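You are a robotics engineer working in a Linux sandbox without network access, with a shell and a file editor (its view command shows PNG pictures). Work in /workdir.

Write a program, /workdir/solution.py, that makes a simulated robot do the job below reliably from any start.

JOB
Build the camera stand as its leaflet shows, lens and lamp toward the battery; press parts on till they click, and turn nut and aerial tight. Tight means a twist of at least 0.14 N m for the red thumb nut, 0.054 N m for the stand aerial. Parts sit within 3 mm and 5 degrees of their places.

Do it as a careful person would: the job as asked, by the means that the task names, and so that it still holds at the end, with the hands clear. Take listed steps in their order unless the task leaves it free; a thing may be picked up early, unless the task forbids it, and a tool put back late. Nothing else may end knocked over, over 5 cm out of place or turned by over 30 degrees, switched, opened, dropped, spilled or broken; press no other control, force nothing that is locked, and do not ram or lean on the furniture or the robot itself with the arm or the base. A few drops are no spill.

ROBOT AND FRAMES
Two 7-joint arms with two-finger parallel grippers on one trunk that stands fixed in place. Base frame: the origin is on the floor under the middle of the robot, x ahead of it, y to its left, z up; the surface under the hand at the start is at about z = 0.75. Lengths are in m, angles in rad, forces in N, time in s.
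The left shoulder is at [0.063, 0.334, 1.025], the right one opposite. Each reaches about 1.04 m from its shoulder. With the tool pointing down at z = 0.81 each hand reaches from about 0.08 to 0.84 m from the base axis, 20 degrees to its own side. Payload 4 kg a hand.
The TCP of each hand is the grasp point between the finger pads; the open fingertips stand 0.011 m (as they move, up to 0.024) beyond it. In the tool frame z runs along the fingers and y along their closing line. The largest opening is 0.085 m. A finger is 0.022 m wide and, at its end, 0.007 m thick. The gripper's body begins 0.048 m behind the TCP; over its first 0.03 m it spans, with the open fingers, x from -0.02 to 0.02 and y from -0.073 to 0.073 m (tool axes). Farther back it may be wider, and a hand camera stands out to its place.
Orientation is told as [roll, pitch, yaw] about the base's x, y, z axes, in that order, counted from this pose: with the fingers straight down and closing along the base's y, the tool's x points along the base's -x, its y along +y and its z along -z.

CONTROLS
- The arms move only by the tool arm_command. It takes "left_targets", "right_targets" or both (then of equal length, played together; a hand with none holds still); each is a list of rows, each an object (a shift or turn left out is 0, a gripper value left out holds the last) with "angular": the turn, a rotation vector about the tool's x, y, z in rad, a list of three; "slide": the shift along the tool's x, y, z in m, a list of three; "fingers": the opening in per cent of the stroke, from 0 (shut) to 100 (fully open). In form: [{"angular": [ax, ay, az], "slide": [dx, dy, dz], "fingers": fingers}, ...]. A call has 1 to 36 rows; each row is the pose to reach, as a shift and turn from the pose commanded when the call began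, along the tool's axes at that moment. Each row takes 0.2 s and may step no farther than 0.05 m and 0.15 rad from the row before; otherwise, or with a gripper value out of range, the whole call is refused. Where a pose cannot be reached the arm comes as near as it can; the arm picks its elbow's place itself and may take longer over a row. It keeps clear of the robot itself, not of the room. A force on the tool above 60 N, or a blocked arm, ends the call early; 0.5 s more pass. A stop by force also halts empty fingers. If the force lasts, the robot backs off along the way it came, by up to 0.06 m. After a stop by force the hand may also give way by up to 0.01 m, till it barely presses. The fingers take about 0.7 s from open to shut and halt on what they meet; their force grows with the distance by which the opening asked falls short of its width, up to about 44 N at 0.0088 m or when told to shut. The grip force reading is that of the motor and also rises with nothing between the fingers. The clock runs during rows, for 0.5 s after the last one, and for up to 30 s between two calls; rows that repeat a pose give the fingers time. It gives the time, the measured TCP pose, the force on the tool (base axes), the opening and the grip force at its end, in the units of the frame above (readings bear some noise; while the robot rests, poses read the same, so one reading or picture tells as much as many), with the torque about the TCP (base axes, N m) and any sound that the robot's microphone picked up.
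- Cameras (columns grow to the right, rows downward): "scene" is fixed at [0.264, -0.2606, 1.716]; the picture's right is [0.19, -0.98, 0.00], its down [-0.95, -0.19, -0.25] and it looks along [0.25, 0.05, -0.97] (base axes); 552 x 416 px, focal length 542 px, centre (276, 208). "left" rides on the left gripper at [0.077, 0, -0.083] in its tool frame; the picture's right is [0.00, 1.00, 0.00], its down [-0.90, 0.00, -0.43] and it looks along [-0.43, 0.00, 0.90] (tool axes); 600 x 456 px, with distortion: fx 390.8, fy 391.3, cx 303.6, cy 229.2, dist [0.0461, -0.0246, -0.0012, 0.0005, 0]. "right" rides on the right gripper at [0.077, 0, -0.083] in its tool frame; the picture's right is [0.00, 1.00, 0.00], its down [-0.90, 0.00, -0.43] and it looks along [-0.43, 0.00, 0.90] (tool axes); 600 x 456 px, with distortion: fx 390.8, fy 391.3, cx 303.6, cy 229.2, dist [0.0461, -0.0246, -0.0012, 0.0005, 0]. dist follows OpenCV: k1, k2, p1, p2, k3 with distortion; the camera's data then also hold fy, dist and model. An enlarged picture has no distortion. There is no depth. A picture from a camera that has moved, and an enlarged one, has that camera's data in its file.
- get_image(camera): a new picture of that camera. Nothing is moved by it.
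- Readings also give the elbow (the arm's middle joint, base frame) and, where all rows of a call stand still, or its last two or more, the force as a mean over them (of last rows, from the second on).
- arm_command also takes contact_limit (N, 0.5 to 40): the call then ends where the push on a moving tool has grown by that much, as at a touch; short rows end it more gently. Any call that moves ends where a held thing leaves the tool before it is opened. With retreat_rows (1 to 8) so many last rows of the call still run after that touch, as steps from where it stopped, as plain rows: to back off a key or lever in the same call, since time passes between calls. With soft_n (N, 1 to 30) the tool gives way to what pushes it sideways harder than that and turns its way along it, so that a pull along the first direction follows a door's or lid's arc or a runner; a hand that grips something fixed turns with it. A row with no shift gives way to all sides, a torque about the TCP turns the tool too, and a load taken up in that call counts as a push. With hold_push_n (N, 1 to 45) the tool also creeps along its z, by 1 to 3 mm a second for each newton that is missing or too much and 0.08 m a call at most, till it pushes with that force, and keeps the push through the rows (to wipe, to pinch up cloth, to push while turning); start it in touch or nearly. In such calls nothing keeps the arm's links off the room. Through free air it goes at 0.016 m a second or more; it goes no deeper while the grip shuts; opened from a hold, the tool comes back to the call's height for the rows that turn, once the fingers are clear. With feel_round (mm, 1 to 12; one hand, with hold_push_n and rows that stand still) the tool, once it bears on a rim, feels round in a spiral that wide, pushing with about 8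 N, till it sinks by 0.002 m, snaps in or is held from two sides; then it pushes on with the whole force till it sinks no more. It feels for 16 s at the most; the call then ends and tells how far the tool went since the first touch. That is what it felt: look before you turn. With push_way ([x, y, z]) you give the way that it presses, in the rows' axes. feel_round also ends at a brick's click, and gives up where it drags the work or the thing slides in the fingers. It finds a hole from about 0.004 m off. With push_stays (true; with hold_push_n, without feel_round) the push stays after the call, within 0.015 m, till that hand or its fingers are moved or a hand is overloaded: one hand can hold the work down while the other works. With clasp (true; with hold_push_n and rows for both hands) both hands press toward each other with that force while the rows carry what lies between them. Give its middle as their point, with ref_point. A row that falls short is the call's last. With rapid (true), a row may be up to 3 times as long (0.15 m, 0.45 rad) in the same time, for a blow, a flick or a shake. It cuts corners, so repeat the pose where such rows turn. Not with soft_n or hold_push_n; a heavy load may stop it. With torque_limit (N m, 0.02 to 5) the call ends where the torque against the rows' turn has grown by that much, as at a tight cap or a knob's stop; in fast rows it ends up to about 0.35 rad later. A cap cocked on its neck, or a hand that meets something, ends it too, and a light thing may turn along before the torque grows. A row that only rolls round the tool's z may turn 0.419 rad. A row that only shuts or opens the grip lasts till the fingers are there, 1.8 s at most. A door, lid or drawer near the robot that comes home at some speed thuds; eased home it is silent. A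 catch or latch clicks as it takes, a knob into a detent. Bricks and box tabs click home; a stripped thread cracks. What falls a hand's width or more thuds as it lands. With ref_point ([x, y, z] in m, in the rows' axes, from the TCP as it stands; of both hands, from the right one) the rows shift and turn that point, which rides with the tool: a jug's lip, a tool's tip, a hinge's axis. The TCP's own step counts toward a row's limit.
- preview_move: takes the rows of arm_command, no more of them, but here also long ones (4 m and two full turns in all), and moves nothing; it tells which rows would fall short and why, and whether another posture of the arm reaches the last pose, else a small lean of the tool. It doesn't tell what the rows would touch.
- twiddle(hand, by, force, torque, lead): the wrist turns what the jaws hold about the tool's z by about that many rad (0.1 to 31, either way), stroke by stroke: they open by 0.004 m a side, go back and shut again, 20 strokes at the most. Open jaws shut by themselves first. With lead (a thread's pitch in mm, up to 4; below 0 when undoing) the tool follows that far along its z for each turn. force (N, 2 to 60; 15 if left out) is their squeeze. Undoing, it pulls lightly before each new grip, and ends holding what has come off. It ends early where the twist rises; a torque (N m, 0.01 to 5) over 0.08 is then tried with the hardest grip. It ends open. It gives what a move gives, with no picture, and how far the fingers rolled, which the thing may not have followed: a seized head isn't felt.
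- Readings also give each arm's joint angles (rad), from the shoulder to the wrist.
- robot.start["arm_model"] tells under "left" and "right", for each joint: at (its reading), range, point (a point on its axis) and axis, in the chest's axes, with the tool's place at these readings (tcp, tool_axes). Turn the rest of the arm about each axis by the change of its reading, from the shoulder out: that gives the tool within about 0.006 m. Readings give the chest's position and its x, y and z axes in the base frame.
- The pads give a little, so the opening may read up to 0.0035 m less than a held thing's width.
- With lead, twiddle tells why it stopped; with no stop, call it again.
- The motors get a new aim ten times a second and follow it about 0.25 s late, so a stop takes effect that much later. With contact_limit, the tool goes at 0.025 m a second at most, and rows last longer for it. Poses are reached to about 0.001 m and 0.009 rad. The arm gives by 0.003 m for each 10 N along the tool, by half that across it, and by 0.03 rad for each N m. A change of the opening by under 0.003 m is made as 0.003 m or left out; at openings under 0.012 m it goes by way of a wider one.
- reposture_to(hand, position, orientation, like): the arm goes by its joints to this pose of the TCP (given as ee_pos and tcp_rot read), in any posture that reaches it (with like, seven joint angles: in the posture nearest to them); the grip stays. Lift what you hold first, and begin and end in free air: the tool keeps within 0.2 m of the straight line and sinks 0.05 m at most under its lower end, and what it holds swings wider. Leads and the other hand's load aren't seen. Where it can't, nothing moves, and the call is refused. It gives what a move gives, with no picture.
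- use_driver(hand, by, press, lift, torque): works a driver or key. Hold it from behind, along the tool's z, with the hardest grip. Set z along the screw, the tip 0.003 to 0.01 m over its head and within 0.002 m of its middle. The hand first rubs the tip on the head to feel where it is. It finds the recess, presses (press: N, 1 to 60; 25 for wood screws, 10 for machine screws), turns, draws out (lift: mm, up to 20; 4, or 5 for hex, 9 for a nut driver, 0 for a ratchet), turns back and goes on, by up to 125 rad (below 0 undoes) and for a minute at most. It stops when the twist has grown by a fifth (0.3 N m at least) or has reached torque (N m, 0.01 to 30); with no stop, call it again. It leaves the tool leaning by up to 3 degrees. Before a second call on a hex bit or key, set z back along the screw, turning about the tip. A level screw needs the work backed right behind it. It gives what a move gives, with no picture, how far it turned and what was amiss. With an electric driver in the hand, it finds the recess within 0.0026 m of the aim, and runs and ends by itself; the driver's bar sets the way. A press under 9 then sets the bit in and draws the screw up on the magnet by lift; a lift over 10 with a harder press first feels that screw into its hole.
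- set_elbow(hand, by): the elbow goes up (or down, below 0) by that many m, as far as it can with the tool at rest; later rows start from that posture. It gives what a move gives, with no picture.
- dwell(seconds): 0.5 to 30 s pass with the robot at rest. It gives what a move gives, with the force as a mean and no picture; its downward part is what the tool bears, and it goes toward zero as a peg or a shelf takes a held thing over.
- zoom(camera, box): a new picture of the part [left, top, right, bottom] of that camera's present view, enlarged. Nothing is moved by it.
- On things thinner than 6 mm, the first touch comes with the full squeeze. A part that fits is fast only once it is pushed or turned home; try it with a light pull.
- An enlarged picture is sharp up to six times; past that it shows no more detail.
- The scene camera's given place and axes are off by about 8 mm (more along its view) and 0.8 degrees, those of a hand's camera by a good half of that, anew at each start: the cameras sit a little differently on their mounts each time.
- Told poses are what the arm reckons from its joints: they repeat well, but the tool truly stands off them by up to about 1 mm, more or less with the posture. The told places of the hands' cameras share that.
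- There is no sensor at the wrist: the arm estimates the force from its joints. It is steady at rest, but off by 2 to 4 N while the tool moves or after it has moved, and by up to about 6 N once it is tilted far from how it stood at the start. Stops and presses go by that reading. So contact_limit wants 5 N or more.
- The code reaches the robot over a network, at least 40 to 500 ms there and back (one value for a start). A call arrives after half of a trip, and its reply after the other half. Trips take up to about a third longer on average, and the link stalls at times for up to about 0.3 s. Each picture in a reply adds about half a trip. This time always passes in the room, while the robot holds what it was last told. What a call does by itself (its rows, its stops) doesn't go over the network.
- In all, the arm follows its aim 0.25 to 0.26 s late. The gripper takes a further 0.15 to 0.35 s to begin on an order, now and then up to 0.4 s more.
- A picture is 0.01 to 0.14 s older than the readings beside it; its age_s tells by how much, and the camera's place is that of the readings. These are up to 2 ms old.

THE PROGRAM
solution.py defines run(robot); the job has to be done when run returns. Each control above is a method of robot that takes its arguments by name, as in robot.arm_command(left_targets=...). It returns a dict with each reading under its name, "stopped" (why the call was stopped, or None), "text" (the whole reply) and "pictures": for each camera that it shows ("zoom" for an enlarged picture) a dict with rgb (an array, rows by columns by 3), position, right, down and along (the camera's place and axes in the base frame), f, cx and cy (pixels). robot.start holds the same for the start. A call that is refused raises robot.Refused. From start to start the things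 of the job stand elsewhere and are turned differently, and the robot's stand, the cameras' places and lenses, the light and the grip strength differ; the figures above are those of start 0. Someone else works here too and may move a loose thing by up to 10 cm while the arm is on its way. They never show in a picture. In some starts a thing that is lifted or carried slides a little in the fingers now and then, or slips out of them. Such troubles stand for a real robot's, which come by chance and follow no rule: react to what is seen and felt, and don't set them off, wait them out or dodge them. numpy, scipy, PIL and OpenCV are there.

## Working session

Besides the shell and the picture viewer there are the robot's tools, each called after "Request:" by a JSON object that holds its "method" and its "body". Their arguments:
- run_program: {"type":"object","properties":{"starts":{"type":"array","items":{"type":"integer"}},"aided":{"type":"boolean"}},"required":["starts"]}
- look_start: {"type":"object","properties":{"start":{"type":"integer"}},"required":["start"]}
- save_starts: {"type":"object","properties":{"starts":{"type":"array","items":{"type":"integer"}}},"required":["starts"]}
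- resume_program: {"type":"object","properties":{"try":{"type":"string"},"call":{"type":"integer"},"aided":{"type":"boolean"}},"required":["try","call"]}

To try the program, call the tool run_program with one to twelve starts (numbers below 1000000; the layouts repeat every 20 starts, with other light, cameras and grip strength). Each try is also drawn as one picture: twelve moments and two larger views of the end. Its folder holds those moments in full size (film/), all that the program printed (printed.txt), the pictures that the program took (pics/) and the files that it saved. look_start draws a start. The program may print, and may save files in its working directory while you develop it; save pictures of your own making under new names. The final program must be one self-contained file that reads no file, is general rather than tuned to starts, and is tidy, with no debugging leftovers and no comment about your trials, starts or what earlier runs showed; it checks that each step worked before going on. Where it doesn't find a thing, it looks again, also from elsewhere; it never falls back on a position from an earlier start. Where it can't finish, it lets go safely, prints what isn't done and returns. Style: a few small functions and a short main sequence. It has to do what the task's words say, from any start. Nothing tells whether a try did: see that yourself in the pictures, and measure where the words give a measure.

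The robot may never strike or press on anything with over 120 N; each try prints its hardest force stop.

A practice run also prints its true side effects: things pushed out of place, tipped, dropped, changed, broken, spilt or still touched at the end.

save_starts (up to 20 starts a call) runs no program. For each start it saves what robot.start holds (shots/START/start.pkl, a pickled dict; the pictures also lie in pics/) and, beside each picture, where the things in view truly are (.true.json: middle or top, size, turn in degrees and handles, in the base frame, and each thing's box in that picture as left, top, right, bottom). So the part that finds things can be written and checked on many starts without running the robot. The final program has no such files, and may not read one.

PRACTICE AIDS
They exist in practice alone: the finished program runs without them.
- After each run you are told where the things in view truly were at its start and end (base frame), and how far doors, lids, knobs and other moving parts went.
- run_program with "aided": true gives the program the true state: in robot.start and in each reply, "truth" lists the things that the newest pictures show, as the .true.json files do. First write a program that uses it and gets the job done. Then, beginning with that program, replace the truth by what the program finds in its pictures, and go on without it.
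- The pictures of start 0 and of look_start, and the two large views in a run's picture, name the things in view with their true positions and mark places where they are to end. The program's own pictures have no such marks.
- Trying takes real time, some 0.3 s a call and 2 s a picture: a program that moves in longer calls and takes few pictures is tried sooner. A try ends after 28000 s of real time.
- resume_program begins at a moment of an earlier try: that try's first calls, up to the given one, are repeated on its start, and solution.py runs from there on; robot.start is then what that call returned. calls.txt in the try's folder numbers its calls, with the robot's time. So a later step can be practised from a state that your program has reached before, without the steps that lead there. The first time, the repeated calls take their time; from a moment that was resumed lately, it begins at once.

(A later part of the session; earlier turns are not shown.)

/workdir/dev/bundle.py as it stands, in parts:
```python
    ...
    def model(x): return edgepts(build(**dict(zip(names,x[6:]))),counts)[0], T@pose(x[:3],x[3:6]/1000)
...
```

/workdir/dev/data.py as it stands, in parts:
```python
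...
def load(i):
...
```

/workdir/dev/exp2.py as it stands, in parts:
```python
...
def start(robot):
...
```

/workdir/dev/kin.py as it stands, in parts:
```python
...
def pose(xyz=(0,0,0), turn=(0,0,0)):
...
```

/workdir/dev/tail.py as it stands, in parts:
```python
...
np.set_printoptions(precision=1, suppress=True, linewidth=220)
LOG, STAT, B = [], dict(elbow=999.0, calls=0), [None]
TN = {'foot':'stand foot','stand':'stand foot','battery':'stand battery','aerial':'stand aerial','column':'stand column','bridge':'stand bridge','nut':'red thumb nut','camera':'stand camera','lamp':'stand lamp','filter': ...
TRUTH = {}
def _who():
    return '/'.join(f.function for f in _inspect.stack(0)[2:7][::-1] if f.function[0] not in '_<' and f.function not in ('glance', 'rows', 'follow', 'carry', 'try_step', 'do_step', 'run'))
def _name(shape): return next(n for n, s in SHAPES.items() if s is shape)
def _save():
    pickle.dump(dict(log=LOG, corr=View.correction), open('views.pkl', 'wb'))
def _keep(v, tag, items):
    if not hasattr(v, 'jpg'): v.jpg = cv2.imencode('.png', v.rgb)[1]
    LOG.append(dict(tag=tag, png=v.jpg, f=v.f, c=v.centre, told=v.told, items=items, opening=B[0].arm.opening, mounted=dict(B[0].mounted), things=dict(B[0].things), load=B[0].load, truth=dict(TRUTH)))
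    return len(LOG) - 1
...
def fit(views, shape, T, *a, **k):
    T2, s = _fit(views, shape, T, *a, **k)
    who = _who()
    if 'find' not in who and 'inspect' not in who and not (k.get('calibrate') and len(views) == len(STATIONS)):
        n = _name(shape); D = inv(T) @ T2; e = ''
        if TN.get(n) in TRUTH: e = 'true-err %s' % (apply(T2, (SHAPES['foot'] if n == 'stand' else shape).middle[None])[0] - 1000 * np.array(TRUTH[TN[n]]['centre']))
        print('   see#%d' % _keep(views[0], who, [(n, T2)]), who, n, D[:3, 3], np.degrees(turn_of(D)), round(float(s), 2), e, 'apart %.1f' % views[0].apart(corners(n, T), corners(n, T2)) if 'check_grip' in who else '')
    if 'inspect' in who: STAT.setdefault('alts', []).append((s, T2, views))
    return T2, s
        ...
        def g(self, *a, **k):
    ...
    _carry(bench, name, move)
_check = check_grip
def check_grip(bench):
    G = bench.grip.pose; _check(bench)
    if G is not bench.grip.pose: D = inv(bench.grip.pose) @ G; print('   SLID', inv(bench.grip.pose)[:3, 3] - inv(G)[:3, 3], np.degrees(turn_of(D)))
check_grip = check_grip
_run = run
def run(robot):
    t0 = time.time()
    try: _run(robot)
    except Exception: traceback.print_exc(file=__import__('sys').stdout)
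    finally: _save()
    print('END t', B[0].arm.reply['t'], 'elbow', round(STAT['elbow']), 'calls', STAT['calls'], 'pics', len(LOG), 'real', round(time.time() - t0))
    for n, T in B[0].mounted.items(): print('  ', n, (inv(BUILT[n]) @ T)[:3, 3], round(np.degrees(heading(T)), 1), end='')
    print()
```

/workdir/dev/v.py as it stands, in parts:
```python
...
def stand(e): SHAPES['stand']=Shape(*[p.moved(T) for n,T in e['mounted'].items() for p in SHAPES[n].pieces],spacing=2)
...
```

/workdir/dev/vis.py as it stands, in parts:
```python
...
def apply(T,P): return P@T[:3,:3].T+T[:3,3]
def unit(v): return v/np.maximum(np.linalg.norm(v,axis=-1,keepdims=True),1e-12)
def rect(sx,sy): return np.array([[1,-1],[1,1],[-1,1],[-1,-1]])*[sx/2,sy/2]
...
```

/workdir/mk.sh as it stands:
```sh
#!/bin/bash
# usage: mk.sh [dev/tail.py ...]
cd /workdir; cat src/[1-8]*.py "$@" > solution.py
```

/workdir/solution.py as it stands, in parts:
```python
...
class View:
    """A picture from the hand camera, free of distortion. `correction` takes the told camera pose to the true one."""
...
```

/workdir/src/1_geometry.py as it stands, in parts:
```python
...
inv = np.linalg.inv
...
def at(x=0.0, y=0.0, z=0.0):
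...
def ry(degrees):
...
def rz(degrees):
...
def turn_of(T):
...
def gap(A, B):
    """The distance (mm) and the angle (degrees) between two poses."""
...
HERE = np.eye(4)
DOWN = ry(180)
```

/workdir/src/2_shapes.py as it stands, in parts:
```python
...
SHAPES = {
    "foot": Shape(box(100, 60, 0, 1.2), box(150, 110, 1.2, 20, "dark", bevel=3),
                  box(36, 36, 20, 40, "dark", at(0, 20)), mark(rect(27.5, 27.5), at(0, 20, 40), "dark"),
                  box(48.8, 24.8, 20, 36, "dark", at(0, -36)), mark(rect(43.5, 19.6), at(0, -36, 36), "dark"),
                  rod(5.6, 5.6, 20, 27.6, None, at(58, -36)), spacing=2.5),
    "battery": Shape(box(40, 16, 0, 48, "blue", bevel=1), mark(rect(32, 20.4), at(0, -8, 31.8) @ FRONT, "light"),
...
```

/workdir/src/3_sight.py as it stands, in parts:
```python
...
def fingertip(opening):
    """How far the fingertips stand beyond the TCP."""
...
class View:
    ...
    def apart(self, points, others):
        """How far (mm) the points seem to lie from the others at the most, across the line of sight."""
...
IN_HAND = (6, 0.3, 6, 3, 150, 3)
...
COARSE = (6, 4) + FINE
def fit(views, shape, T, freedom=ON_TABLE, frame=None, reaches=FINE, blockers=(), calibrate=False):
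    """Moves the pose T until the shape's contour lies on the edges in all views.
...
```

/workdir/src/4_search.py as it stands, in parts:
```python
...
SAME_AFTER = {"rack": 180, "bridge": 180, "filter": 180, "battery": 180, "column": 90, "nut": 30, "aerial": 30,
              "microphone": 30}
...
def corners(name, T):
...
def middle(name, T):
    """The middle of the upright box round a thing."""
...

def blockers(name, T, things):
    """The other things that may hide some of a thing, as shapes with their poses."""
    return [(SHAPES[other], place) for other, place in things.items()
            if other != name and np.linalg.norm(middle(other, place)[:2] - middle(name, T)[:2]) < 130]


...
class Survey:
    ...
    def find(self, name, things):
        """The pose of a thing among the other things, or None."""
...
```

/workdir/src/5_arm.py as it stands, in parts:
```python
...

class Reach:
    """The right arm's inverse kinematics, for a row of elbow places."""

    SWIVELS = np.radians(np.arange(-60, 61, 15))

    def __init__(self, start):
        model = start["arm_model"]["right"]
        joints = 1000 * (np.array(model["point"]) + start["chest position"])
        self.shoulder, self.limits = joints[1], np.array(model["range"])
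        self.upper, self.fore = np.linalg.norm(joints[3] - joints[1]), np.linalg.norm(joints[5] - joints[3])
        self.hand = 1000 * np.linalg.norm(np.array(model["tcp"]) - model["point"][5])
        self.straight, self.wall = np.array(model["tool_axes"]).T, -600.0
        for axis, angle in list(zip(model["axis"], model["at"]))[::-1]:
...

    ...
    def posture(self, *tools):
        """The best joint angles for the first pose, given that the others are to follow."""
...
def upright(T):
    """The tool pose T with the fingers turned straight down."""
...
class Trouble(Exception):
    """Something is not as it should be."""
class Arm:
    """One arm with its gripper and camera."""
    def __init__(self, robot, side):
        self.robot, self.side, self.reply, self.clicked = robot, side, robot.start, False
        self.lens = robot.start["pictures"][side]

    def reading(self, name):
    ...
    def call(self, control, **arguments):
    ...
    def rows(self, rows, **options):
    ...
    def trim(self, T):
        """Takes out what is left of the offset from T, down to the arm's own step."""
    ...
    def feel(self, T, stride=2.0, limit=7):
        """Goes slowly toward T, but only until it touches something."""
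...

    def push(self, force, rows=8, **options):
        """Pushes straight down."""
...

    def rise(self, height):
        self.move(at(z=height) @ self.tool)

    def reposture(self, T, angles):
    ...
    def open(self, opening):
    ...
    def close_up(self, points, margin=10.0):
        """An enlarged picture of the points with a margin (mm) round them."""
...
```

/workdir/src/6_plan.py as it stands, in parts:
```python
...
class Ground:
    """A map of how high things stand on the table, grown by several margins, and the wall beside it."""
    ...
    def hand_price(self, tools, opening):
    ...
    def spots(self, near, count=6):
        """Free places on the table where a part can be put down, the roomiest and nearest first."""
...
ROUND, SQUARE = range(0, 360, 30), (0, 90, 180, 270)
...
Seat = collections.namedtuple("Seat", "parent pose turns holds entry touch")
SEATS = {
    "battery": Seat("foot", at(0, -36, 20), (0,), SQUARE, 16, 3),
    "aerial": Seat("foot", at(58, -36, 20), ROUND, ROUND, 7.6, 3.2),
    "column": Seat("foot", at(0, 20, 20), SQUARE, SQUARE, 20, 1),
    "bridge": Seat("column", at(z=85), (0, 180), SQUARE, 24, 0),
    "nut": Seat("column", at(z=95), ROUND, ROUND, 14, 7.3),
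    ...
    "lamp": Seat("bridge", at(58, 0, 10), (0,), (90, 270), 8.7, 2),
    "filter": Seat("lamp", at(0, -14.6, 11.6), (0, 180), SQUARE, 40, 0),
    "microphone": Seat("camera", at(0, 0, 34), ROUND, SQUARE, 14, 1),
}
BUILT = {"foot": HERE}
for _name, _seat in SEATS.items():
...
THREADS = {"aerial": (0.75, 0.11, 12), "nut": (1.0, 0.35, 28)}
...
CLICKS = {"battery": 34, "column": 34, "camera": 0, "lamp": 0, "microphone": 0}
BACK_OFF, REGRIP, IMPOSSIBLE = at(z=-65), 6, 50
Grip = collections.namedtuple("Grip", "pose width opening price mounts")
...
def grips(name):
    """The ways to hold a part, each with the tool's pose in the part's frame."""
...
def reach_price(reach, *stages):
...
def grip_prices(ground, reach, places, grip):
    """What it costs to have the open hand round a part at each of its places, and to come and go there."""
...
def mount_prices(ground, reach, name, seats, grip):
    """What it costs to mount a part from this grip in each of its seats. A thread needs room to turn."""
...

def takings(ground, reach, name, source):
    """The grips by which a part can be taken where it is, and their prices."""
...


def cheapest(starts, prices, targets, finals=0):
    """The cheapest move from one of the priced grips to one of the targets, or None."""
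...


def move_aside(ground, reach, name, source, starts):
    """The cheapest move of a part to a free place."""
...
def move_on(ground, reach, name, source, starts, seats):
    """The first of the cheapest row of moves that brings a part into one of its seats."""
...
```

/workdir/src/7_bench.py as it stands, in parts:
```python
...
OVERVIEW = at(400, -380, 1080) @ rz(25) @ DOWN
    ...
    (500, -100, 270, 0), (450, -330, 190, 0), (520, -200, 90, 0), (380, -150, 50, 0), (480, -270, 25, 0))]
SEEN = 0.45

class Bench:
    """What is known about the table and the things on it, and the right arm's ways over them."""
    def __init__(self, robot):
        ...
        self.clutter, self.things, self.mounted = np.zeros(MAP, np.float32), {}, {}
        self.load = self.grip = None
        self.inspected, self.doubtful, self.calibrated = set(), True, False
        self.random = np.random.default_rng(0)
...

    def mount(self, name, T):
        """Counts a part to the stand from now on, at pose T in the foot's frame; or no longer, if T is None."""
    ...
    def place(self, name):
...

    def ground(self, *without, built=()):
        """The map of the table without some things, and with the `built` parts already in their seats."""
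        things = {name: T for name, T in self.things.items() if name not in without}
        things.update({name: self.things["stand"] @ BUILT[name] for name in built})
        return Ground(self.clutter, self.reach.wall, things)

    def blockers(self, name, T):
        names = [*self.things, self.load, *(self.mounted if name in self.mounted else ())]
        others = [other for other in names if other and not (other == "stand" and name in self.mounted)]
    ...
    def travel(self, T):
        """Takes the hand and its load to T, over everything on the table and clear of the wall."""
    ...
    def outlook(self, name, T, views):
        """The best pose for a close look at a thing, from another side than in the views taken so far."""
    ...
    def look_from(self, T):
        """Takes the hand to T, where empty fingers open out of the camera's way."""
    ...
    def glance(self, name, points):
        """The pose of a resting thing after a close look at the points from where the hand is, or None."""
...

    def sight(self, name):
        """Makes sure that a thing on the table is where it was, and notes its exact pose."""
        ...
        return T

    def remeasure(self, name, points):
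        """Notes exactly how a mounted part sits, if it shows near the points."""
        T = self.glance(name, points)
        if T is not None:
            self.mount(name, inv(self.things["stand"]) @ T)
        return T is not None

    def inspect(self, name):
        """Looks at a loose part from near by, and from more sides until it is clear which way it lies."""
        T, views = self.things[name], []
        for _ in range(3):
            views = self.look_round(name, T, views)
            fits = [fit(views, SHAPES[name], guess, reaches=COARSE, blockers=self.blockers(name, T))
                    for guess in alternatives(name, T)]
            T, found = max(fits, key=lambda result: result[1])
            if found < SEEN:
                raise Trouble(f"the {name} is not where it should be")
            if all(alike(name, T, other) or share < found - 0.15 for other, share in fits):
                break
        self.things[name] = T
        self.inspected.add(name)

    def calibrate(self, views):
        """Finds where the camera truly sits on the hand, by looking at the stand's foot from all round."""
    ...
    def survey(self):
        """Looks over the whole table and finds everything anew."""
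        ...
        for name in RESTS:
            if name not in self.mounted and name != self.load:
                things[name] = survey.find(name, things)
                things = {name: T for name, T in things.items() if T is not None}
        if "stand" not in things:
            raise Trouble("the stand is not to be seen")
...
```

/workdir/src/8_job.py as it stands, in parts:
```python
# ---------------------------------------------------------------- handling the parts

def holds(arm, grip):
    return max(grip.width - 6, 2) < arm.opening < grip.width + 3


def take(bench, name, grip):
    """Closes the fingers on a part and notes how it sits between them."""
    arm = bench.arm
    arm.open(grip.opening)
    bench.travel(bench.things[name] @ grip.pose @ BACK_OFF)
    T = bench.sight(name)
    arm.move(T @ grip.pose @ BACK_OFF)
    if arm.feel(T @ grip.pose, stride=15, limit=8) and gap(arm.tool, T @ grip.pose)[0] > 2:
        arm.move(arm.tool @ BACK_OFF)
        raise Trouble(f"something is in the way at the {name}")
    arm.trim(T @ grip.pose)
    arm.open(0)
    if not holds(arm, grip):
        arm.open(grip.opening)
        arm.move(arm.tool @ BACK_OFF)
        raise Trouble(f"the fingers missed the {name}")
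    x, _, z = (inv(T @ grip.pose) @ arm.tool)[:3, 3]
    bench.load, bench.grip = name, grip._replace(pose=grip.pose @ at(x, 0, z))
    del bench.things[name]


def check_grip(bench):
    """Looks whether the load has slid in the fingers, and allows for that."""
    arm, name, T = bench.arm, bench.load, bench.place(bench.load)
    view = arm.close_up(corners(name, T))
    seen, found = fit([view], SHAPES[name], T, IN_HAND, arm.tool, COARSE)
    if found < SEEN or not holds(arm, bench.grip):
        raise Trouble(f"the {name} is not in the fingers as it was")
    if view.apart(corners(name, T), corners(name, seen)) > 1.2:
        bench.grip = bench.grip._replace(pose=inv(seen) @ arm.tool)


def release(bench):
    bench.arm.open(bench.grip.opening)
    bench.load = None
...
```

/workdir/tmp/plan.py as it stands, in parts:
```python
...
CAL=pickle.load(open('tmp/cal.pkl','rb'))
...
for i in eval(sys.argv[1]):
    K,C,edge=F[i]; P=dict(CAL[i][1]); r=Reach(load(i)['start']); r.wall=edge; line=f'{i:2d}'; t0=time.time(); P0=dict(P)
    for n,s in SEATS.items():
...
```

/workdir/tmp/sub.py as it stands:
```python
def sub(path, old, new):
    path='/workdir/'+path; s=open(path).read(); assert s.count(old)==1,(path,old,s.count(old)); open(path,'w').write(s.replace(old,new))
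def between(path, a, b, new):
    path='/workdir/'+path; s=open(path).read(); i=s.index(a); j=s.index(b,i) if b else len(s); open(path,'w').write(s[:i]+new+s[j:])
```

```bash
cd /workdir && cp -r src src_old2 && python3 - <<'EOF'
import sys; sys.path.insert(0,'tmp')
from sub import *
# ---- search: facing rule
sub('src/4_search.py','''def blockers(name, T, things):''','''def turned_like(name, T, like):
    """Of the poses in which an upright thing looks the same as in T, the one that is turned most like `like`."""
    turns = range(0, 360, SAME_AFTER.get(name, 360) if T[2, 2] > 0.9 else 360)
    return min((T @ rz(turn) for turn in turns), key=lambda other: gap(other, like)[1])


def blockers(name, T, things):''')
# ---- arm
sub('src/5_arm.py','''        self.lens = robot.start["pictures"][side]
''','''        self.lens, self.shoulder = robot.start["pictures"][side], joint_places(robot.start, side)[1]
''')
sub('src/5_arm.py','''class Reach:''','''def joint_places(start, side):
    return 1000 * (np.array(start["arm_model"][side]["point"]) + start["chest position"])


class Reach:''')
sub('src/5_arm.py','''        model = start["arm_model"]["right"]
        joints = 1000 * (np.array(model["point"]) + start["chest position"])
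''','''        model, joints = start["arm_model"]["right"], joint_places(start, "right")
''')
between('src/5_arm.py','    def push(self','    def rise(','''    def push(self, force, lean=0.22, **options):
        """Pushes straight down. The aim leans toward the shoulder, since the arm gives outward under the load."""
        way = unit(np.r_[lean * unit(self.shoulder[:2] - self.tool[:2, 3]), -1])
        self.rows([{}] * 8, hold_push_n=force, push_way=(way @ self.tool[:3, :3]).tolist(), **options)

    def twiddle(self, by, lead, torque):
        """Turns what the fingers hold along its thread; gives the angle turned and the reason if it was stopped."""
        stopped = self.call("twiddle", hand=self.side, by=by, lead=lead if by > 0 else -lead, torque=torque)
        return abs(self.reply["fingers rolled"]), stopped

''')
# ---- plan
sub('src/6_plan.py','"column": Seat("foot", at(0, 20, 20), SQUARE,','"column": Seat("foot", at(0, 20, 20), (0,),')
sub('src/6_plan.py','at(z=85), (0, 180),','at(z=85), (0,),')
sub('src/6_plan.py','at(0, -14.6, 11.6), (0, 180),','at(0, -14.6, 11.6), (0,),')
sub('src/6_plan.py','''BUILT = {"foot": HERE}''','''ORDER, BUILT = list(SEATS), {"foot": HERE}''')
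# ---- bench
sub('src/7_bench.py','''        self.load = self.grip = None
''','''        self.load = self.grip = self.seated = None
        self.done, self.misses = 0, 0
''')
between('src/7_bench.py','    def ground(self','    def blockers(','''    def ground(self, *without, built=()):
        """The map of the table without some things, and with the `built` parts already in their seats."""
        names = {*self.things, *(self.mounted if self.things else ())} - {"stand", *without}
        things = {name: self.place(name) for name in names}
        things.update({name: self.things["stand"] @ BUILT[name] for name in built})
        return Ground(self.clutter, self.reach.wall, things)

''')
between('src/7_bench.py','    def sight(self','    def inspect(','''    def remeasure(self, name, points):
        """Notes exactly how a mounted part sits, if it shows near the points. A slender one hardly shows its turn."""
        T = self.glance(name, points)
        if T is not None:
            T = inv(self.things["stand"]) @ T
            self.mount(name, pose(T[:3, 3], turn_of(self.mounted[name])) if SAME_AFTER.get(name, 360) <= 90 else T)
        return T is not None

    def sight(self, name):
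        """Makes sure that a thing is where it was, and notes its exact pose."""
        if name in self.mounted:
            self.sight("stand")
            if not self.remeasure(name, corners(name, self.place(name))):
                self.mount(name, None)
                raise Trouble(f"the {name} does not sit in its place")
        else:
            T = self.glance(name, corners(name, self.things[name]))
            if T is None:
                raise Trouble(f"the {name} is not where it was")
            self.things[name] = T
        return self.place(name)

''')
sub('src/7_bench.py','''            if name not in self.mounted and name != self.load:
                things[name] = survey.find(name, things)
                things = {name: T for name, T in things.items() if T is not None}
''','''            T = None if name in (*self.mounted, self.load) else survey.find(name, things)
            if T is not None:
                things[name] = turned_like(name, T, self.things.get(name, TOWARD_ROBOT))
''')
sub('src/7_bench.py','SEEN = 0.45','TOWARD_ROBOT, SEEN = rz(-88), 0.45')
open('src/8_job.py','w').write('''# ---------------------------------------------------------------- handling the parts

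def holds(arm, grip):
    return max(grip.width - 6, 2) < arm.opening < grip.width + 3


def unscrew(arm, name, grip):
    """Turns a gripped part back until it is off its thread."""
    (lead, torque, _), height, rolled = THREADS[name], arm.tool[2, 3], 0
    for _ in range(8):
        rolled += arm.twiddle(-12, lead, 2 * torque)[0]
        if holds(arm, grip):
            return
        arm.rise(height + lead * rolled / 2 / np.pi - arm.tool[2, 3])
    raise Trouble(f"the {name} does not come off")


def take(bench, name, grip):
    """Closes the fingers on a part, notes how it sits between them, and lifts it off the stand if it is on there."""
    arm = bench.arm
    arm.open(grip.opening)
    bench.travel(bench.place(name) @ grip.pose @ BACK_OFF)
    tool = bench.sight(name) @ grip.pose
    arm.move(tool @ BACK_OFF)
    if arm.feel(tool, stride=15, limit=8) and gap(arm.tool, tool)[0] > 2:
        arm.move(arm.tool @ BACK_OFF)
        raise Trouble(f"something is in the way at the {name}")
    arm.trim(tool)
    arm.open(0)
    if not holds(arm, grip):
        arm.open(grip.opening)
        arm.move(arm.tool @ BACK_OFF)
        raise Trouble(f"the fingers missed the {name}")
    x, _, z = (inv(tool) @ arm.tool)[:3, 3]
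    if name in bench.mounted and name in THREADS:
        unscrew(arm, name, grip)
    bench.load, bench.grip, bench.misses = name, grip._replace(pose=grip.pose @ at(x, 0, z)), 0
    if bench.things.pop(name, None) is None:
        bench.mount(name, None)
        arm.feel(at(z=SEATS[name].entry + 5) @ arm.tool, stride=5, limit=10)


def release(bench):
    bench.arm.open(bench.grip.opening)
    bench.load = None
    bench.arm.move(bench.arm.tool @ BACK_OFF)


def let_go(bench):
    """Lowers the load onto a free place until it touches, whichever way it hangs in the fingers."""
    arm = bench.arm
    spot = bench.ground().spots(arm.tool[:3, 3])[0]
    bench.travel(pose(spot[:3, 3] + [0, 0, 130], turn_of(arm.tool)))
    arm.feel(at(z=-125) @ arm.tool, stride=5, limit=6)
    release(bench)


def check_grip(bench):
    """Looks whether the load has slid in the fingers and allows for that. False if that calls for a new plan."""
    arm, name, T = bench.arm, bench.load, bench.place(bench.load)
    if not holds(arm, bench.grip):
        raise Trouble(f"the {name} has left the fingers")
    view, pads = arm.close_up(corners(name, T), 15), arm.tool @ at(z=12)
    seen, found = fit([view], SHAPES[name], T, IN_HAND, pads, COARSE)
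    for turn, drop in itertools.product((0, 12, -12, 25, -25, 40, -40, 60, -60), (0, 8, 16)):
        guess = at(z=-drop) @ pads @ ry(turn) @ inv(pads) @ T
        other, share = fit([view], SHAPES[name], guess, IN_HAND, pads, COARSE) if found < 0.8 else (T, 0)
        if share > found + 0.1:
            seen, found = other, share
    if found < SEEN:
        let_go(bench)
        raise Trouble(f"the {name} was not in the fingers as it should be")
    if view.apart(corners(name, T), corners(name, seen)) > 1.2:
        bench.grip = bench.grip._replace(pose=inv(seen) @ arm.tool)
    return gap(seen, T)[0] < 8 and gap(seen, T)[1] < 8


def put_down(bench, target):
    """Sets the load on the table."""
    arm, name = bench.arm, bench.load
    bench.travel(at(z=35) @ target @ bench.grip.pose)
    if not check_grip(bench):
        return
    arm.move(at(z=14) @ target @ bench.grip.pose)
    arm.feel(at(z=-5) @ target @ bench.grip.pose, limit=6)
    if bench.place(name)[2, 3] - target[2, 3] > 7 or not holds(arm, bench.grip):
        arm.rise(20)
        raise Trouble(f"the {name} did not come down on the table")
    bench.things[name] = target
    release(bench)


def insert(bench, target):
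    """Lowers the load into its seat, feeling round for the way in if it meets the rim."""
    arm, name, seat = bench.arm, bench.load, SEATS[bench.load]
    turned = inv(bench.place(seat.parent)) @ target
    bench.travel(at(z=seat.entry + 25) @ target @ bench.grip.pose)
    if not check_grip(bench):
        return
    bench.sight("stand")
    if seat.parent != "foot":
        bench.remeasure(seat.parent, apply(target, np.c_[rect(40, 40), [0, seat.entry] * 2]))
    target = bench.place(seat.parent) @ turned
    arm.move(at(z=seat.entry + 5) @ target @ bench.grip.pose)
    arm.trim(at(z=seat.entry + 5) @ target @ bench.grip.pose)
    arm.clicked = False
    arm.feel(at(z=-4) @ target @ bench.grip.pose)
    if bench.place(name)[2, 3] - target[2, 3] > seat.touch + 2 and holds(arm, bench.grip):
        arm.push(10, lean=0, feel_round=3)
    if not (arm.clicked or (-3 < bench.place(name)[2, 3] - target[2, 3] < seat.touch + 2.5 and holds(arm, bench.grip))):
        arm.rise(seat.entry + 20)
        bench.misses += 1
        bench.grip = bench.grip._replace(mounts=bench.misses < 2)
        raise Trouble(f"the {name} did not go into its seat")
    bench.mount(name, bench.mounted[seat.parent] @ seat.pose)
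    bench.seated = name


def push_till_click(arm, most):
    """Pushes harder and harder until it clicks, and eases off again."""
    forces = [force for force in (10, 16, 22, 28, 34, 40, 45) if force <= most]
    for force in forces:
        if not arm.clicked:
            arm.push(force)
    if forces:
        arm.push(2)


def press(bench, name):
    """Presses on a part's top with the shut fingers."""
    arm, top = bench.arm, at(z=SHAPES[name].corners[:, 2].max() + fingertip(0))
    tools = np.array([bench.place(name) @ top @ rz(turn) @ DOWN for turn in SEATS[name].holds])
    tool = tools[(bench.ground().hand_price(at(z=3) @ tools, 0) + reach_price(bench.reach, tools)).argmin()]
    bench.travel(at(z=40) @ tool)
    tool = inv(bench.place(name)) @ tool
    tool = bench.sight(name) @ tool
    arm.open(0)
    arm.move(at(z=12) @ tool)
    arm.feel(at(z=-7) @ tool, stride=3, limit=6)
    on_top = abs(arm.tool[2, 3] - tool[2, 3]) < 5
    if on_top:
        push_till_click(arm, 45)
    arm.rise(60)
    if not on_top:
        raise Trouble(f"the {name} does not sit right")


def screw(bench, name):
    """Turns a part about its axis until the twist has risen and a further try gets it no farther."""
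    arm, (lead, torque, least), rolled = bench.arm, THREADS[name], 0
    centred = at(*bench.things["stand"][:2] @ bench.mounted[name][:, 3] - arm.tool[:2, 3]) @ upright(arm.tool)
    if gap(arm.tool, centred)[0] > 1.8 or gap(arm.tool, centred)[1] > 2:
        arm.open(bench.grip.width + 10)
        arm.move(centred)
    for _ in range(8):
        turn, stopped = arm.twiddle(20, lead, torque)
        rolled += turn
        if stopped and turn < 0.3:
            return rolled > least
        if not stopped and rolled > least + 20:
            break
    return False


def fasten(bench, name):
    """Makes a seated part fast and lets it go. If that fails, the part will be lifted off and seated anew."""
    arm, fast, bench.seated = bench.arm, True, None
    if name in THREADS:
        fast = screw(bench, name)
    push_till_click(arm, CLICKS.get(name, 0))
    release(bench)
    if name in CLICKS:
        if not arm.clicked:
            press(bench, name)
        fast = arm.clicked
    else:
        bench.look_from(bench.outlook(name, bench.place(name), []))
        bench.sight(name)
    if fast:
        bench.done += 1
    elif name == "camera":
        print("The camera does not click on this shoe, so the bridge has to be turned round.")
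        bench.mount("bridge", bench.mounted["bridge"] @ rz(180))
        bench.done = ORDER.index("bridge")
    else:
        raise Trouble(f"the {name} is not fast")


# ---------------------------------------------------------------- the job

def starts(bench, name, ground):
    """The priced grips with which a part's next move can begin."""
    if name == bench.load:
        return [(bench.grip, 0)]
    if name in bench.mounted:
        return [(grip, mount_prices(ground, bench.reach, name, [bench.place(name)], grip)[0]) for grip in grips(name)]
    if name not in bench.things:
        raise Trouble(f"the {name} is not to be seen")
    if name not in bench.inspected:
        bench.inspect(name)
    return takings(ground, bench.reach, name, bench.things[name])


def plan(bench, name, *without):
    ground = bench.ground(name, *without)
    grips_now = starts(bench, name, ground)
    seats = [bench.seat(name) @ rz(turn) for turn in SEATS[name].turns]
    return move_on(ground, bench.reach, name, bench.place(name), grips_now, seats)


def carry(bench, name, move):
    if not bench.load:
        take(bench, name, move.grip)
    (insert if move.final else put_down)(bench, move.target)


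def set_aside(bench, name):
    """Moves a part to a free place, well away from where the stand will grow."""
    grips_now = starts(bench, name, bench.ground(name))
    ground = bench.ground(name, built=[part for part in ORDER if part != name])
    move = move_aside(ground, bench.reach, name, bench.place(name), grips_now)
    if move:
        return carry(bench, name, move)
    if bench.load:
        let_go(bench)
    raise Trouble(f"there is no good way to set the {name} aside")


def hemmed_in(bench):
    """The loose parts that would be hard to get at once the stand has grown."""
    def price(name, built):
        grips_then = takings(bench.ground(name, built=built), bench.reach, name, bench.things[name])
        return min([price for _, price in grips_then], default=np.inf)

    return [name for number, name in enumerate(ORDER)
            if name in bench.things and price(name, ORDER[:number]) > price(name, ()) + 4]


def culprit(bench, name):
    """The loose part that keeps another from being mounted."""
    ends = np.array([bench.seat(name)[:3, 3], middle(name, bench.place(name))])
    others = [other for other in bench.things if other in ORDER and other != name]
    others.sort(key=lambda other: np.linalg.norm(ends - middle(other, bench.things[other]), axis=1).min())
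    for other in others[:3]:
        if plan(bench, name, other):
            return other
    raise Trouble(f"there is no way to mount the {name}")


def take_stock(bench):
    """Looks over the table anew and clears the room round the stand."""
    bench.arm.call("dwell", seconds=1)
    if bench.load and not holds(bench.arm, bench.grip):
        bench.load = None
    bench.survey()
    for name in hemmed_in(bench):
        if not bench.load:
            set_aside(bench, name)


def step(bench):
    """Does the one thing that is due next."""
    name = ORDER[bench.done]
    too_early = [part for part in ORDER[bench.done + 1:] if part in bench.mounted]
    if bench.doubtful:
        take_stock(bench)
    elif bench.load not in (None, name):
        set_aside(bench, bench.load)
    elif too_early:
        set_aside(bench, too_early[-1])
    elif name == bench.seated:
        fasten(bench, name)
    elif move := plan(bench, name):
        carry(bench, name, move)
    else:
        set_aside(bench, bench.load or culprit(bench, name))


def get_ready(robot, bench):
    """Parks the left hand and brings the right arm into a posture that leaves its wrist room to turn."""
    Arm(robot, "left").move(at(380, 420, 1100) @ DOWN)
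    bench.arm.rise(OVERVIEW[2, 3] - bench.arm.tool[2, 3])
    if bench.arm.reading("joint angles")[6] > 0:
        bench.arm.reposture(OVERVIEW, bench.reach.posture(OVERVIEW))


def withdraw(bench):
    """Lets go of whatever is still held and takes the hand clear."""
    if bench.load:
        let_go(bench)
    bench.look_from(OVERVIEW)


def attempt(action, *arguments):
    """Whether the action went through without trouble."""
    try:
        action(*arguments)
        return True
    except Trouble as trouble:
        print(f"Trouble: {trouble}.")
        return False


def run(robot):
    bench, steps, troubles = Bench(robot), 0, 0
    attempt(get_ready, robot, bench)
    while bench.done < len(ORDER) and steps < 150 and troubles < 20:
        steps += 1
        if not attempt(step, bench):
            bench.doubtful, troubles = True, troubles + 1
    attempt(withdraw, bench)
    left = ORDER[bench.done:]
    print(f"Not done: {', '.join(left)}." if left else "The camera stand is built.")
''')
EOF
cat dev/data.py | head -30
```

```text
import sys,glob,pickle; sys.path.insert(0,'/workdir/dev')
from show import *
RUNS=['/workdir/runs/025_start0']+glob.glob('/workdir/runs/02[678]_start*')
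RUNS=sorted(RUNS,key=lambda r:int(r.split('start')[1])%20)
NAMES={'foot':'stand foot','battery':'stand battery','aerial':'stand aerial','column':'stand column','bridge':'stand bridge','nut':'red thumb nut','camera':'stand camera','lamp':'stand lamp','filter':'lamp filter','microphone':'plug-in microphone'}
def load(i):
    d=pickle.load(open(RUNS[i]+'/survey.pkl','rb')); return d
def truepose(n,t):
    c=1000*np.array(t['centre']); T=at(*c)@rz(t['yaw'])
    if n in('battery','camera','lamp') and t['tilt']>45: T=T@rx(90)
    if n=='microphone': T=T@rz(130.4)@ry(82)
    return T@at(*-SHAPES[n].middle*[1,1,1]) if n!='foot' else T@at(z=-20)
```

```bash
cd /workdir && python3 - <<'EOF'
import sys; sys.path.insert(0,'tmp')
from sub import *
between('src/6_plan.py','def takings(','def cheapest(','''def takings(ground, reach, name, source, mounted=False):
    """The grips by which a part can be taken where it is, and their prices."""
    priced = [(grip, (mount_prices(ground, reach, name, [source], grip) if mounted else
                      grip_prices(ground, reach, [source], grip))[0]) for grip in grips(name)]
    return [(grip, price) for grip, price in priced if price < np.inf]


''')
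sub('src/8_job.py','''        return [(grip, mount_prices(ground, bench.reach, name, [bench.place(name)], grip)[0]) for grip in grips(name)]
''','''        return takings(ground, bench.reach, name, bench.place(name), mounted=True)
''')
between('src/8_job.py','def push_till_click','def press(','''def push_till_click(arm, most):
    """Pushes harder and harder until it clicks, and eases off again."""
    forces = [force for force in (10, 16, 22, 28, 34, 40, 45) if force <= most and not arm.clicked]
    for force in forces:
        arm.push(force)
        if arm.clicked or force == forces[-1]:
            return arm.push(2)


''')
sub('src/8_job.py','''    push_till_click(arm, CLICKS.get(name, 0))
    release(bench)
''','''    if bench.load:
        push_till_click(arm, CLICKS.get(name, 0))
        release(bench)
''')
sub('src/8_job.py','''        fast = arm.clicked
''','''        fast, arm.clicked = arm.clicked, False
''')
sub('src/8_job.py','''    arm.clicked = False
    arm.feel(at(z=-4)''','''    arm.feel(at(z=-4)''')
sub('src/8_job.py','''    bench.arm.call("dwell", seconds=1)
    if bench.load and not holds(bench.arm, bench.grip):
        bench.load = None
''','''    bench.arm.call("dwell", seconds=1)
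    if bench.load in bench.mounted:
        release(bench)
    if bench.load and not holds(bench.arm, bench.grip):
        bench.load = None
''')
sub('src/8_job.py','''    if bench.doubtful:
        take_stock(bench)
''','''    if name == bench.seated or (name in CLICKS and name in bench.mounted and bench.arm.clicked):
        fasten(bench, name)
    elif bench.doubtful:
        take_stock(bench)
''')
sub('src/8_job.py','''    elif name == bench.seated:
        fasten(bench, name)
''','')
sub('src/8_job.py','''    arm.trim(at(z=seat.entry + 5) @ target @ bench.grip.pose)
''','''    arm.trim(at(z=seat.entry + 5) @ target @ bench.grip.pose)
    arm.clicked = False
''')
# ---- dev tail
sub('dev/tail.py',"cv2.imencode('.png', v.rgb)[1]","cv2.imencode('.jpg', v.rgb, [cv2.IMWRITE_JPEG_QUALITY, 96, cv2.IMWRITE_JPEG_SAMPLING_FACTOR, cv2.IMWRITE_JPEG_SAMPLING_FACTOR_444])[1]")
sub('dev/tail.py',"('glance', 'rows', 'follow', 'carry', 'try_step', 'do_step', 'run')","('glance', 'rows', 'follow', 'carry', 'step', 'attempt', 'run', 'call')")
sub('dev/tail.py',"dict(log=LOG, corr=View.correction)","dict(log=LOG, corr=View.correction, marks=MARKS, start=STAT.get('start'))")
sub('dev/tail.py',"TRUTH = {}","TRUTH, MARKS = {}, []")
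sub('dev/tail.py',"    if 'find' not in who and 'inspect' not in who and","    if 'check_grip' in who:\n        STAT.setdefault('grips', []).append((s, T2, T))\n        if len(STAT['grips']) > 1: return T2, s\n    if 'find' not in who and 'inspect' not in who and")
between('dev/tail.py','_check = check_grip','_run = run','''_check = check_grip
def check_grip(bench):
    G = bench.grip.pose; STAT['grips'] = []; r = _check(bench)
    if G is not bench.grip.pose: D = inv(bench.grip.pose) @ G; print('   SLID', inv(bench.grip.pose)[:3, 3] - inv(G)[:3, 3], np.degrees(turn_of(D)), 'found', round(float(STAT['grips'][0][0]), 2), round(float(max(g[0] for g in STAT['grips'])), 2), r)
    return r
_step = step
import zlib, os
def step(bench):
    d = {k: v for k, v in vars(bench).items() if k not in ('arm', 'reach', 'grip')}
    d['grip'] = tuple(bench.grip) if bench.grip else None
    MARKS.append((bench.arm.reply['t'], zlib.compress(pickle.dumps((d, bench.reach.wall, View.correction, bench.arm.clicked)))))
    print('-- mark', len(MARKS) - 1, 't%.1f' % bench.arm.reply['t'], 'real', round(time.time() - STAT['t0']))
    _step(bench)
_ready = get_ready
def get_ready(robot, bench):
    if RESUME is None: return _ready(robot, bench)
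    d, bench.reach.wall, View.correction, bench.arm.clicked = pickle.loads(zlib.decompress(RESUME['mark']))
    vars(bench).update(d); bench.grip = Grip(*d['grip']) if d['grip'] else None; bench.mount('foot', HERE)
''')
sub('dev/tail.py',"""    t0 = time.time()
    try: _run(robot)""","""    t0 = STAT['t0'] = time.time()
    if RESUME is not None:
        robot.start = {**RESUME['start'], **{k: v for k, v in robot.start.items() if k != 'pictures'}}
    STAT['start'] = {k: v for k, v in robot.start.items() if k != 'truth'}
    try: _run(robot)""")
sub('dev/tail.py',"LOG, STAT, B =","RESUME = globals().get('RESUME')\nLOG, STAT, B =")
open('dev/resume.py','w').write('''# usage: resume.py RUN MARK  -> builds solution.py that goes on from that mark; prints the call number
import sys,glob,pickle,base64,zlib,os
run=glob.glob(f'/workdir/runs/{sys.argv[1]}*')[0]; d=pickle.load(open(run+'/views.pkl','rb')); t,mark=d['marks'][int(sys.argv[2])]
start=dict(d['start']); import numpy as np
start['pictures']={k:{**v,'rgb':np.zeros_like(v['rgb'])} for k,v in start['pictures'].items()}
blob=base64.b64encode(zlib.compress(pickle.dumps(dict(start=start,mark=mark))))
open('/workdir/tmp/resume_head.py','w').write(f"\\nimport pickle,zlib,base64\\nRESUME=pickle.loads(zlib.decompress(base64.b64decode({blob!r})))\\n")
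os.system('cd /workdir; ./mk.sh tmp/resume_head.py dev/tail.py '+' '.join(sys.argv[3:]))
calls=[l.split() for l in open(run+'/calls.txt') if l.split() and l.split()[0].isdigit()]
print(os.path.basename(run),'t',t,[' '.join(c) for c in calls if abs(float(c[1])-t)<0.35])
''')
sub('tmp/plan.py',"P=dict(CAL[i][1]);","P={n:turned_like(n,T,TOWARD_ROBOT) for n,T in CAL[i][1].items()};")
EOF
./mk.sh dev/tail.py && python3 -c "import runpy; runpy.run_path('solution.py')" && head -3 runs/031_start0/calls.txt && (python3 tmp/plan.py "range(0,20,2)" > tmp/p0.txt & python3 tmp/plan.py "range(1,20,2)" > tmp/p1.txt; wait; sort -n tmp/p0.txt tmp/p1.txt)
```

```text
1 5.2 s arm_command
2 6.2 s arm_command
3 8.4 s arm_command
 0 |bat 14(0,0) 6(-35,55) 0 |aer 1 |col 0 |bri 1 |nut 1 |cam 12(0,0) 6(-35,55) 0 |lam 14(0,0) 8(-35,55) 0 |fil 1 |mic 22(43,43) 16(-27,55)   29s
 1 |bat 15(0,0) 7(55,-35) 0 |aer 1 |col 0 |bri 0 |nut 1 |cam 11(-35,55) 4 |lam 8(-35,55) 0 |fil 1 |mic 23(-27,55)*5w21   19s
 2 |bat 6(-35,55) 0 |aer 1 |col 0 |bri 1 |nut 1 |cam 14(0,0) 7(-35,55) 0 |lam 12(-35,-35) 6(55,-35) 0 |fil 1 |mic 18(-27,55)   25s
 3 |bat 13(0,0) 6(-35,55) 0 |aer 1 |col 0 |bri 1 |nut 1 |cam 14(0,0) 8(-35,55) 0 |lam 12(0,0) 6(-35,55) 0 |fil 1 |mic 35(0,0)*10w59 15(47,-35)   27s
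 4 |bat 14(35,35) 7(-35,55) 1 |aer 1 |col 0 |bri 0 |nut 7 |cam 14(0,0) 6(-35,55) 0 |lam 16(0,0) 7(-35,55) 0 |fil 1 |mic 22(-8,-8) 15(-27,55)   30s
 5 |bat 13(0,0) 6(-35,55) 0 |aer FAIL81 early 0 |col 0 |bri 0 |nut 1 |cam 7(-35,55) 0 |lam 13(0,0) 7(-35,55) 0 |fil 1 |mic 19(-27,55)   27s
 6 |bat 14(0,0) 6(-35,55) 0 |aer 1 |col 0 |bri 2 |nut 1 |cam 6(55,-35) 0 |lam 15(0,0) 7(-35,55) 1 |fil 1 |mic 31(0,0)*10w21 15(-27,55)   25s
 7 |bat 13(0,0) 7(-35,55) 0 |aer 1 |col 0 |bri 1 |nut 1 |cam 13(-35,-35) 7(-35,55) 1 |lam 13(0,0) 7(55,-35) 0 |fil 1 |mic 28(0,0)*6w60 15(47,-35)   30s
 8 |bat 10(-35,55) 1 |aer 1 |col 1 |bri 19(0,0)*8w30 2 |nut 2 |cam 7(-35,55) 0 |lam 8(-35,55) 1 |fil 1 |mic 22(43,43) 15(47,-35)   19s
 9 |bat 6(-35,55) 0 |aer 1 |col 0 |bri 1 |nut 1 |cam 13(-35,55) 0 |lam 13(-35,-35) 7(-35,55) 0 |fil 1 |mic 16(-27,55)   20s
10 |bat 10(-35,55) 1 |aer 1 |col 0 |bri 7(35,35) 0 |nut 1 |cam 10(-35,55) 0 |lam 23(0,0)*6w52 11(55,-35) 0 |fil 1 |mic 16(47,-35)   21s
11 |bat 19(0,0)*6w48 7(-35,55) 0 |aer 1 |col 0 |bri 1 |nut 1 |cam 13(0,0) 6(-35,55) 0 |lam 6(55,-35) 0 |fil 1 |mic FAIL0 early 6   21s
12 |bat 13(0,0) 7(-35,55) 0 |aer 1 |col 0 |bri 1 |nut 1 |cam 6(-35,55) 0 |lam 8(-35,55) 0 |fil 1 |mic 21(-8,-8) 15(47,-35)   23s
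13 |bat 7(-35,55) 0 |aer 1 |col 0 |bri 0 |nut 2 |cam 12(0,0) 6(-35,55) 0 |lam 12(-35,-35) 6(-35,55) 0 |fil 1 |mic 16(-27,55)   27s
14 |bat 12(0,0) 6(-35,55) 0 |aer 1 |col 0 |bri 2 |nut 2 |cam 11(-35,55) 1 |lam 13(0,0) 7(-35,55) 0 |fil 1 |mic 32(0,0)*8w60 15(47,-35)   26s
15 |bat 7(-35,55) 0 |aer 1 |col 0 |bri 16(35,35)*5w30 1 |nut 1 |cam 23(0,0)*6w48 7(55,-35) 0 |lam 22(0,0)*8w52 7(55,-35) 0 |fil 1 |mic 15(-27,55)   25s
16 |bat 7(-35,55) 0 |aer 2 |col 0 |bri 1 |nut 1 |cam 6(-35,55) 0 |lam 13(0,0) 7(-35,55) 1 |fil 1 |mic 15(-27,55)   23s
17 |bat 8(-35,55) 0 |aer 1 |col 0 |bri 2 |nut 1 |cam 9(-35,55) 0 |lam 12(0,0) 6(-35,55) 0 |fil 1 |mic 22(8,8) 15(47,-35)   24s
18 |bat 14(0,0) 7(-35,55) 1 |aer 1 |col 0 |bri 1 |nut 1 |cam 9(-35,55) 0 |lam 12(0,0) 6(-35,55) 0 |fil 1 |mic 22(8,8) 15(47,-35)   25s
19 |bat 8(-35,55) 0 |aer 1 |col 0 |bri 1 |nut 1 |cam 12(0,0) 6(-35,55) 0 |lam 10(-35,55) 0 |fil 1 |mic 15(-27,55)   21s
```

```bash
cd /workdir
./mk.sh dev/tail.py
```

```text
(no output)
```

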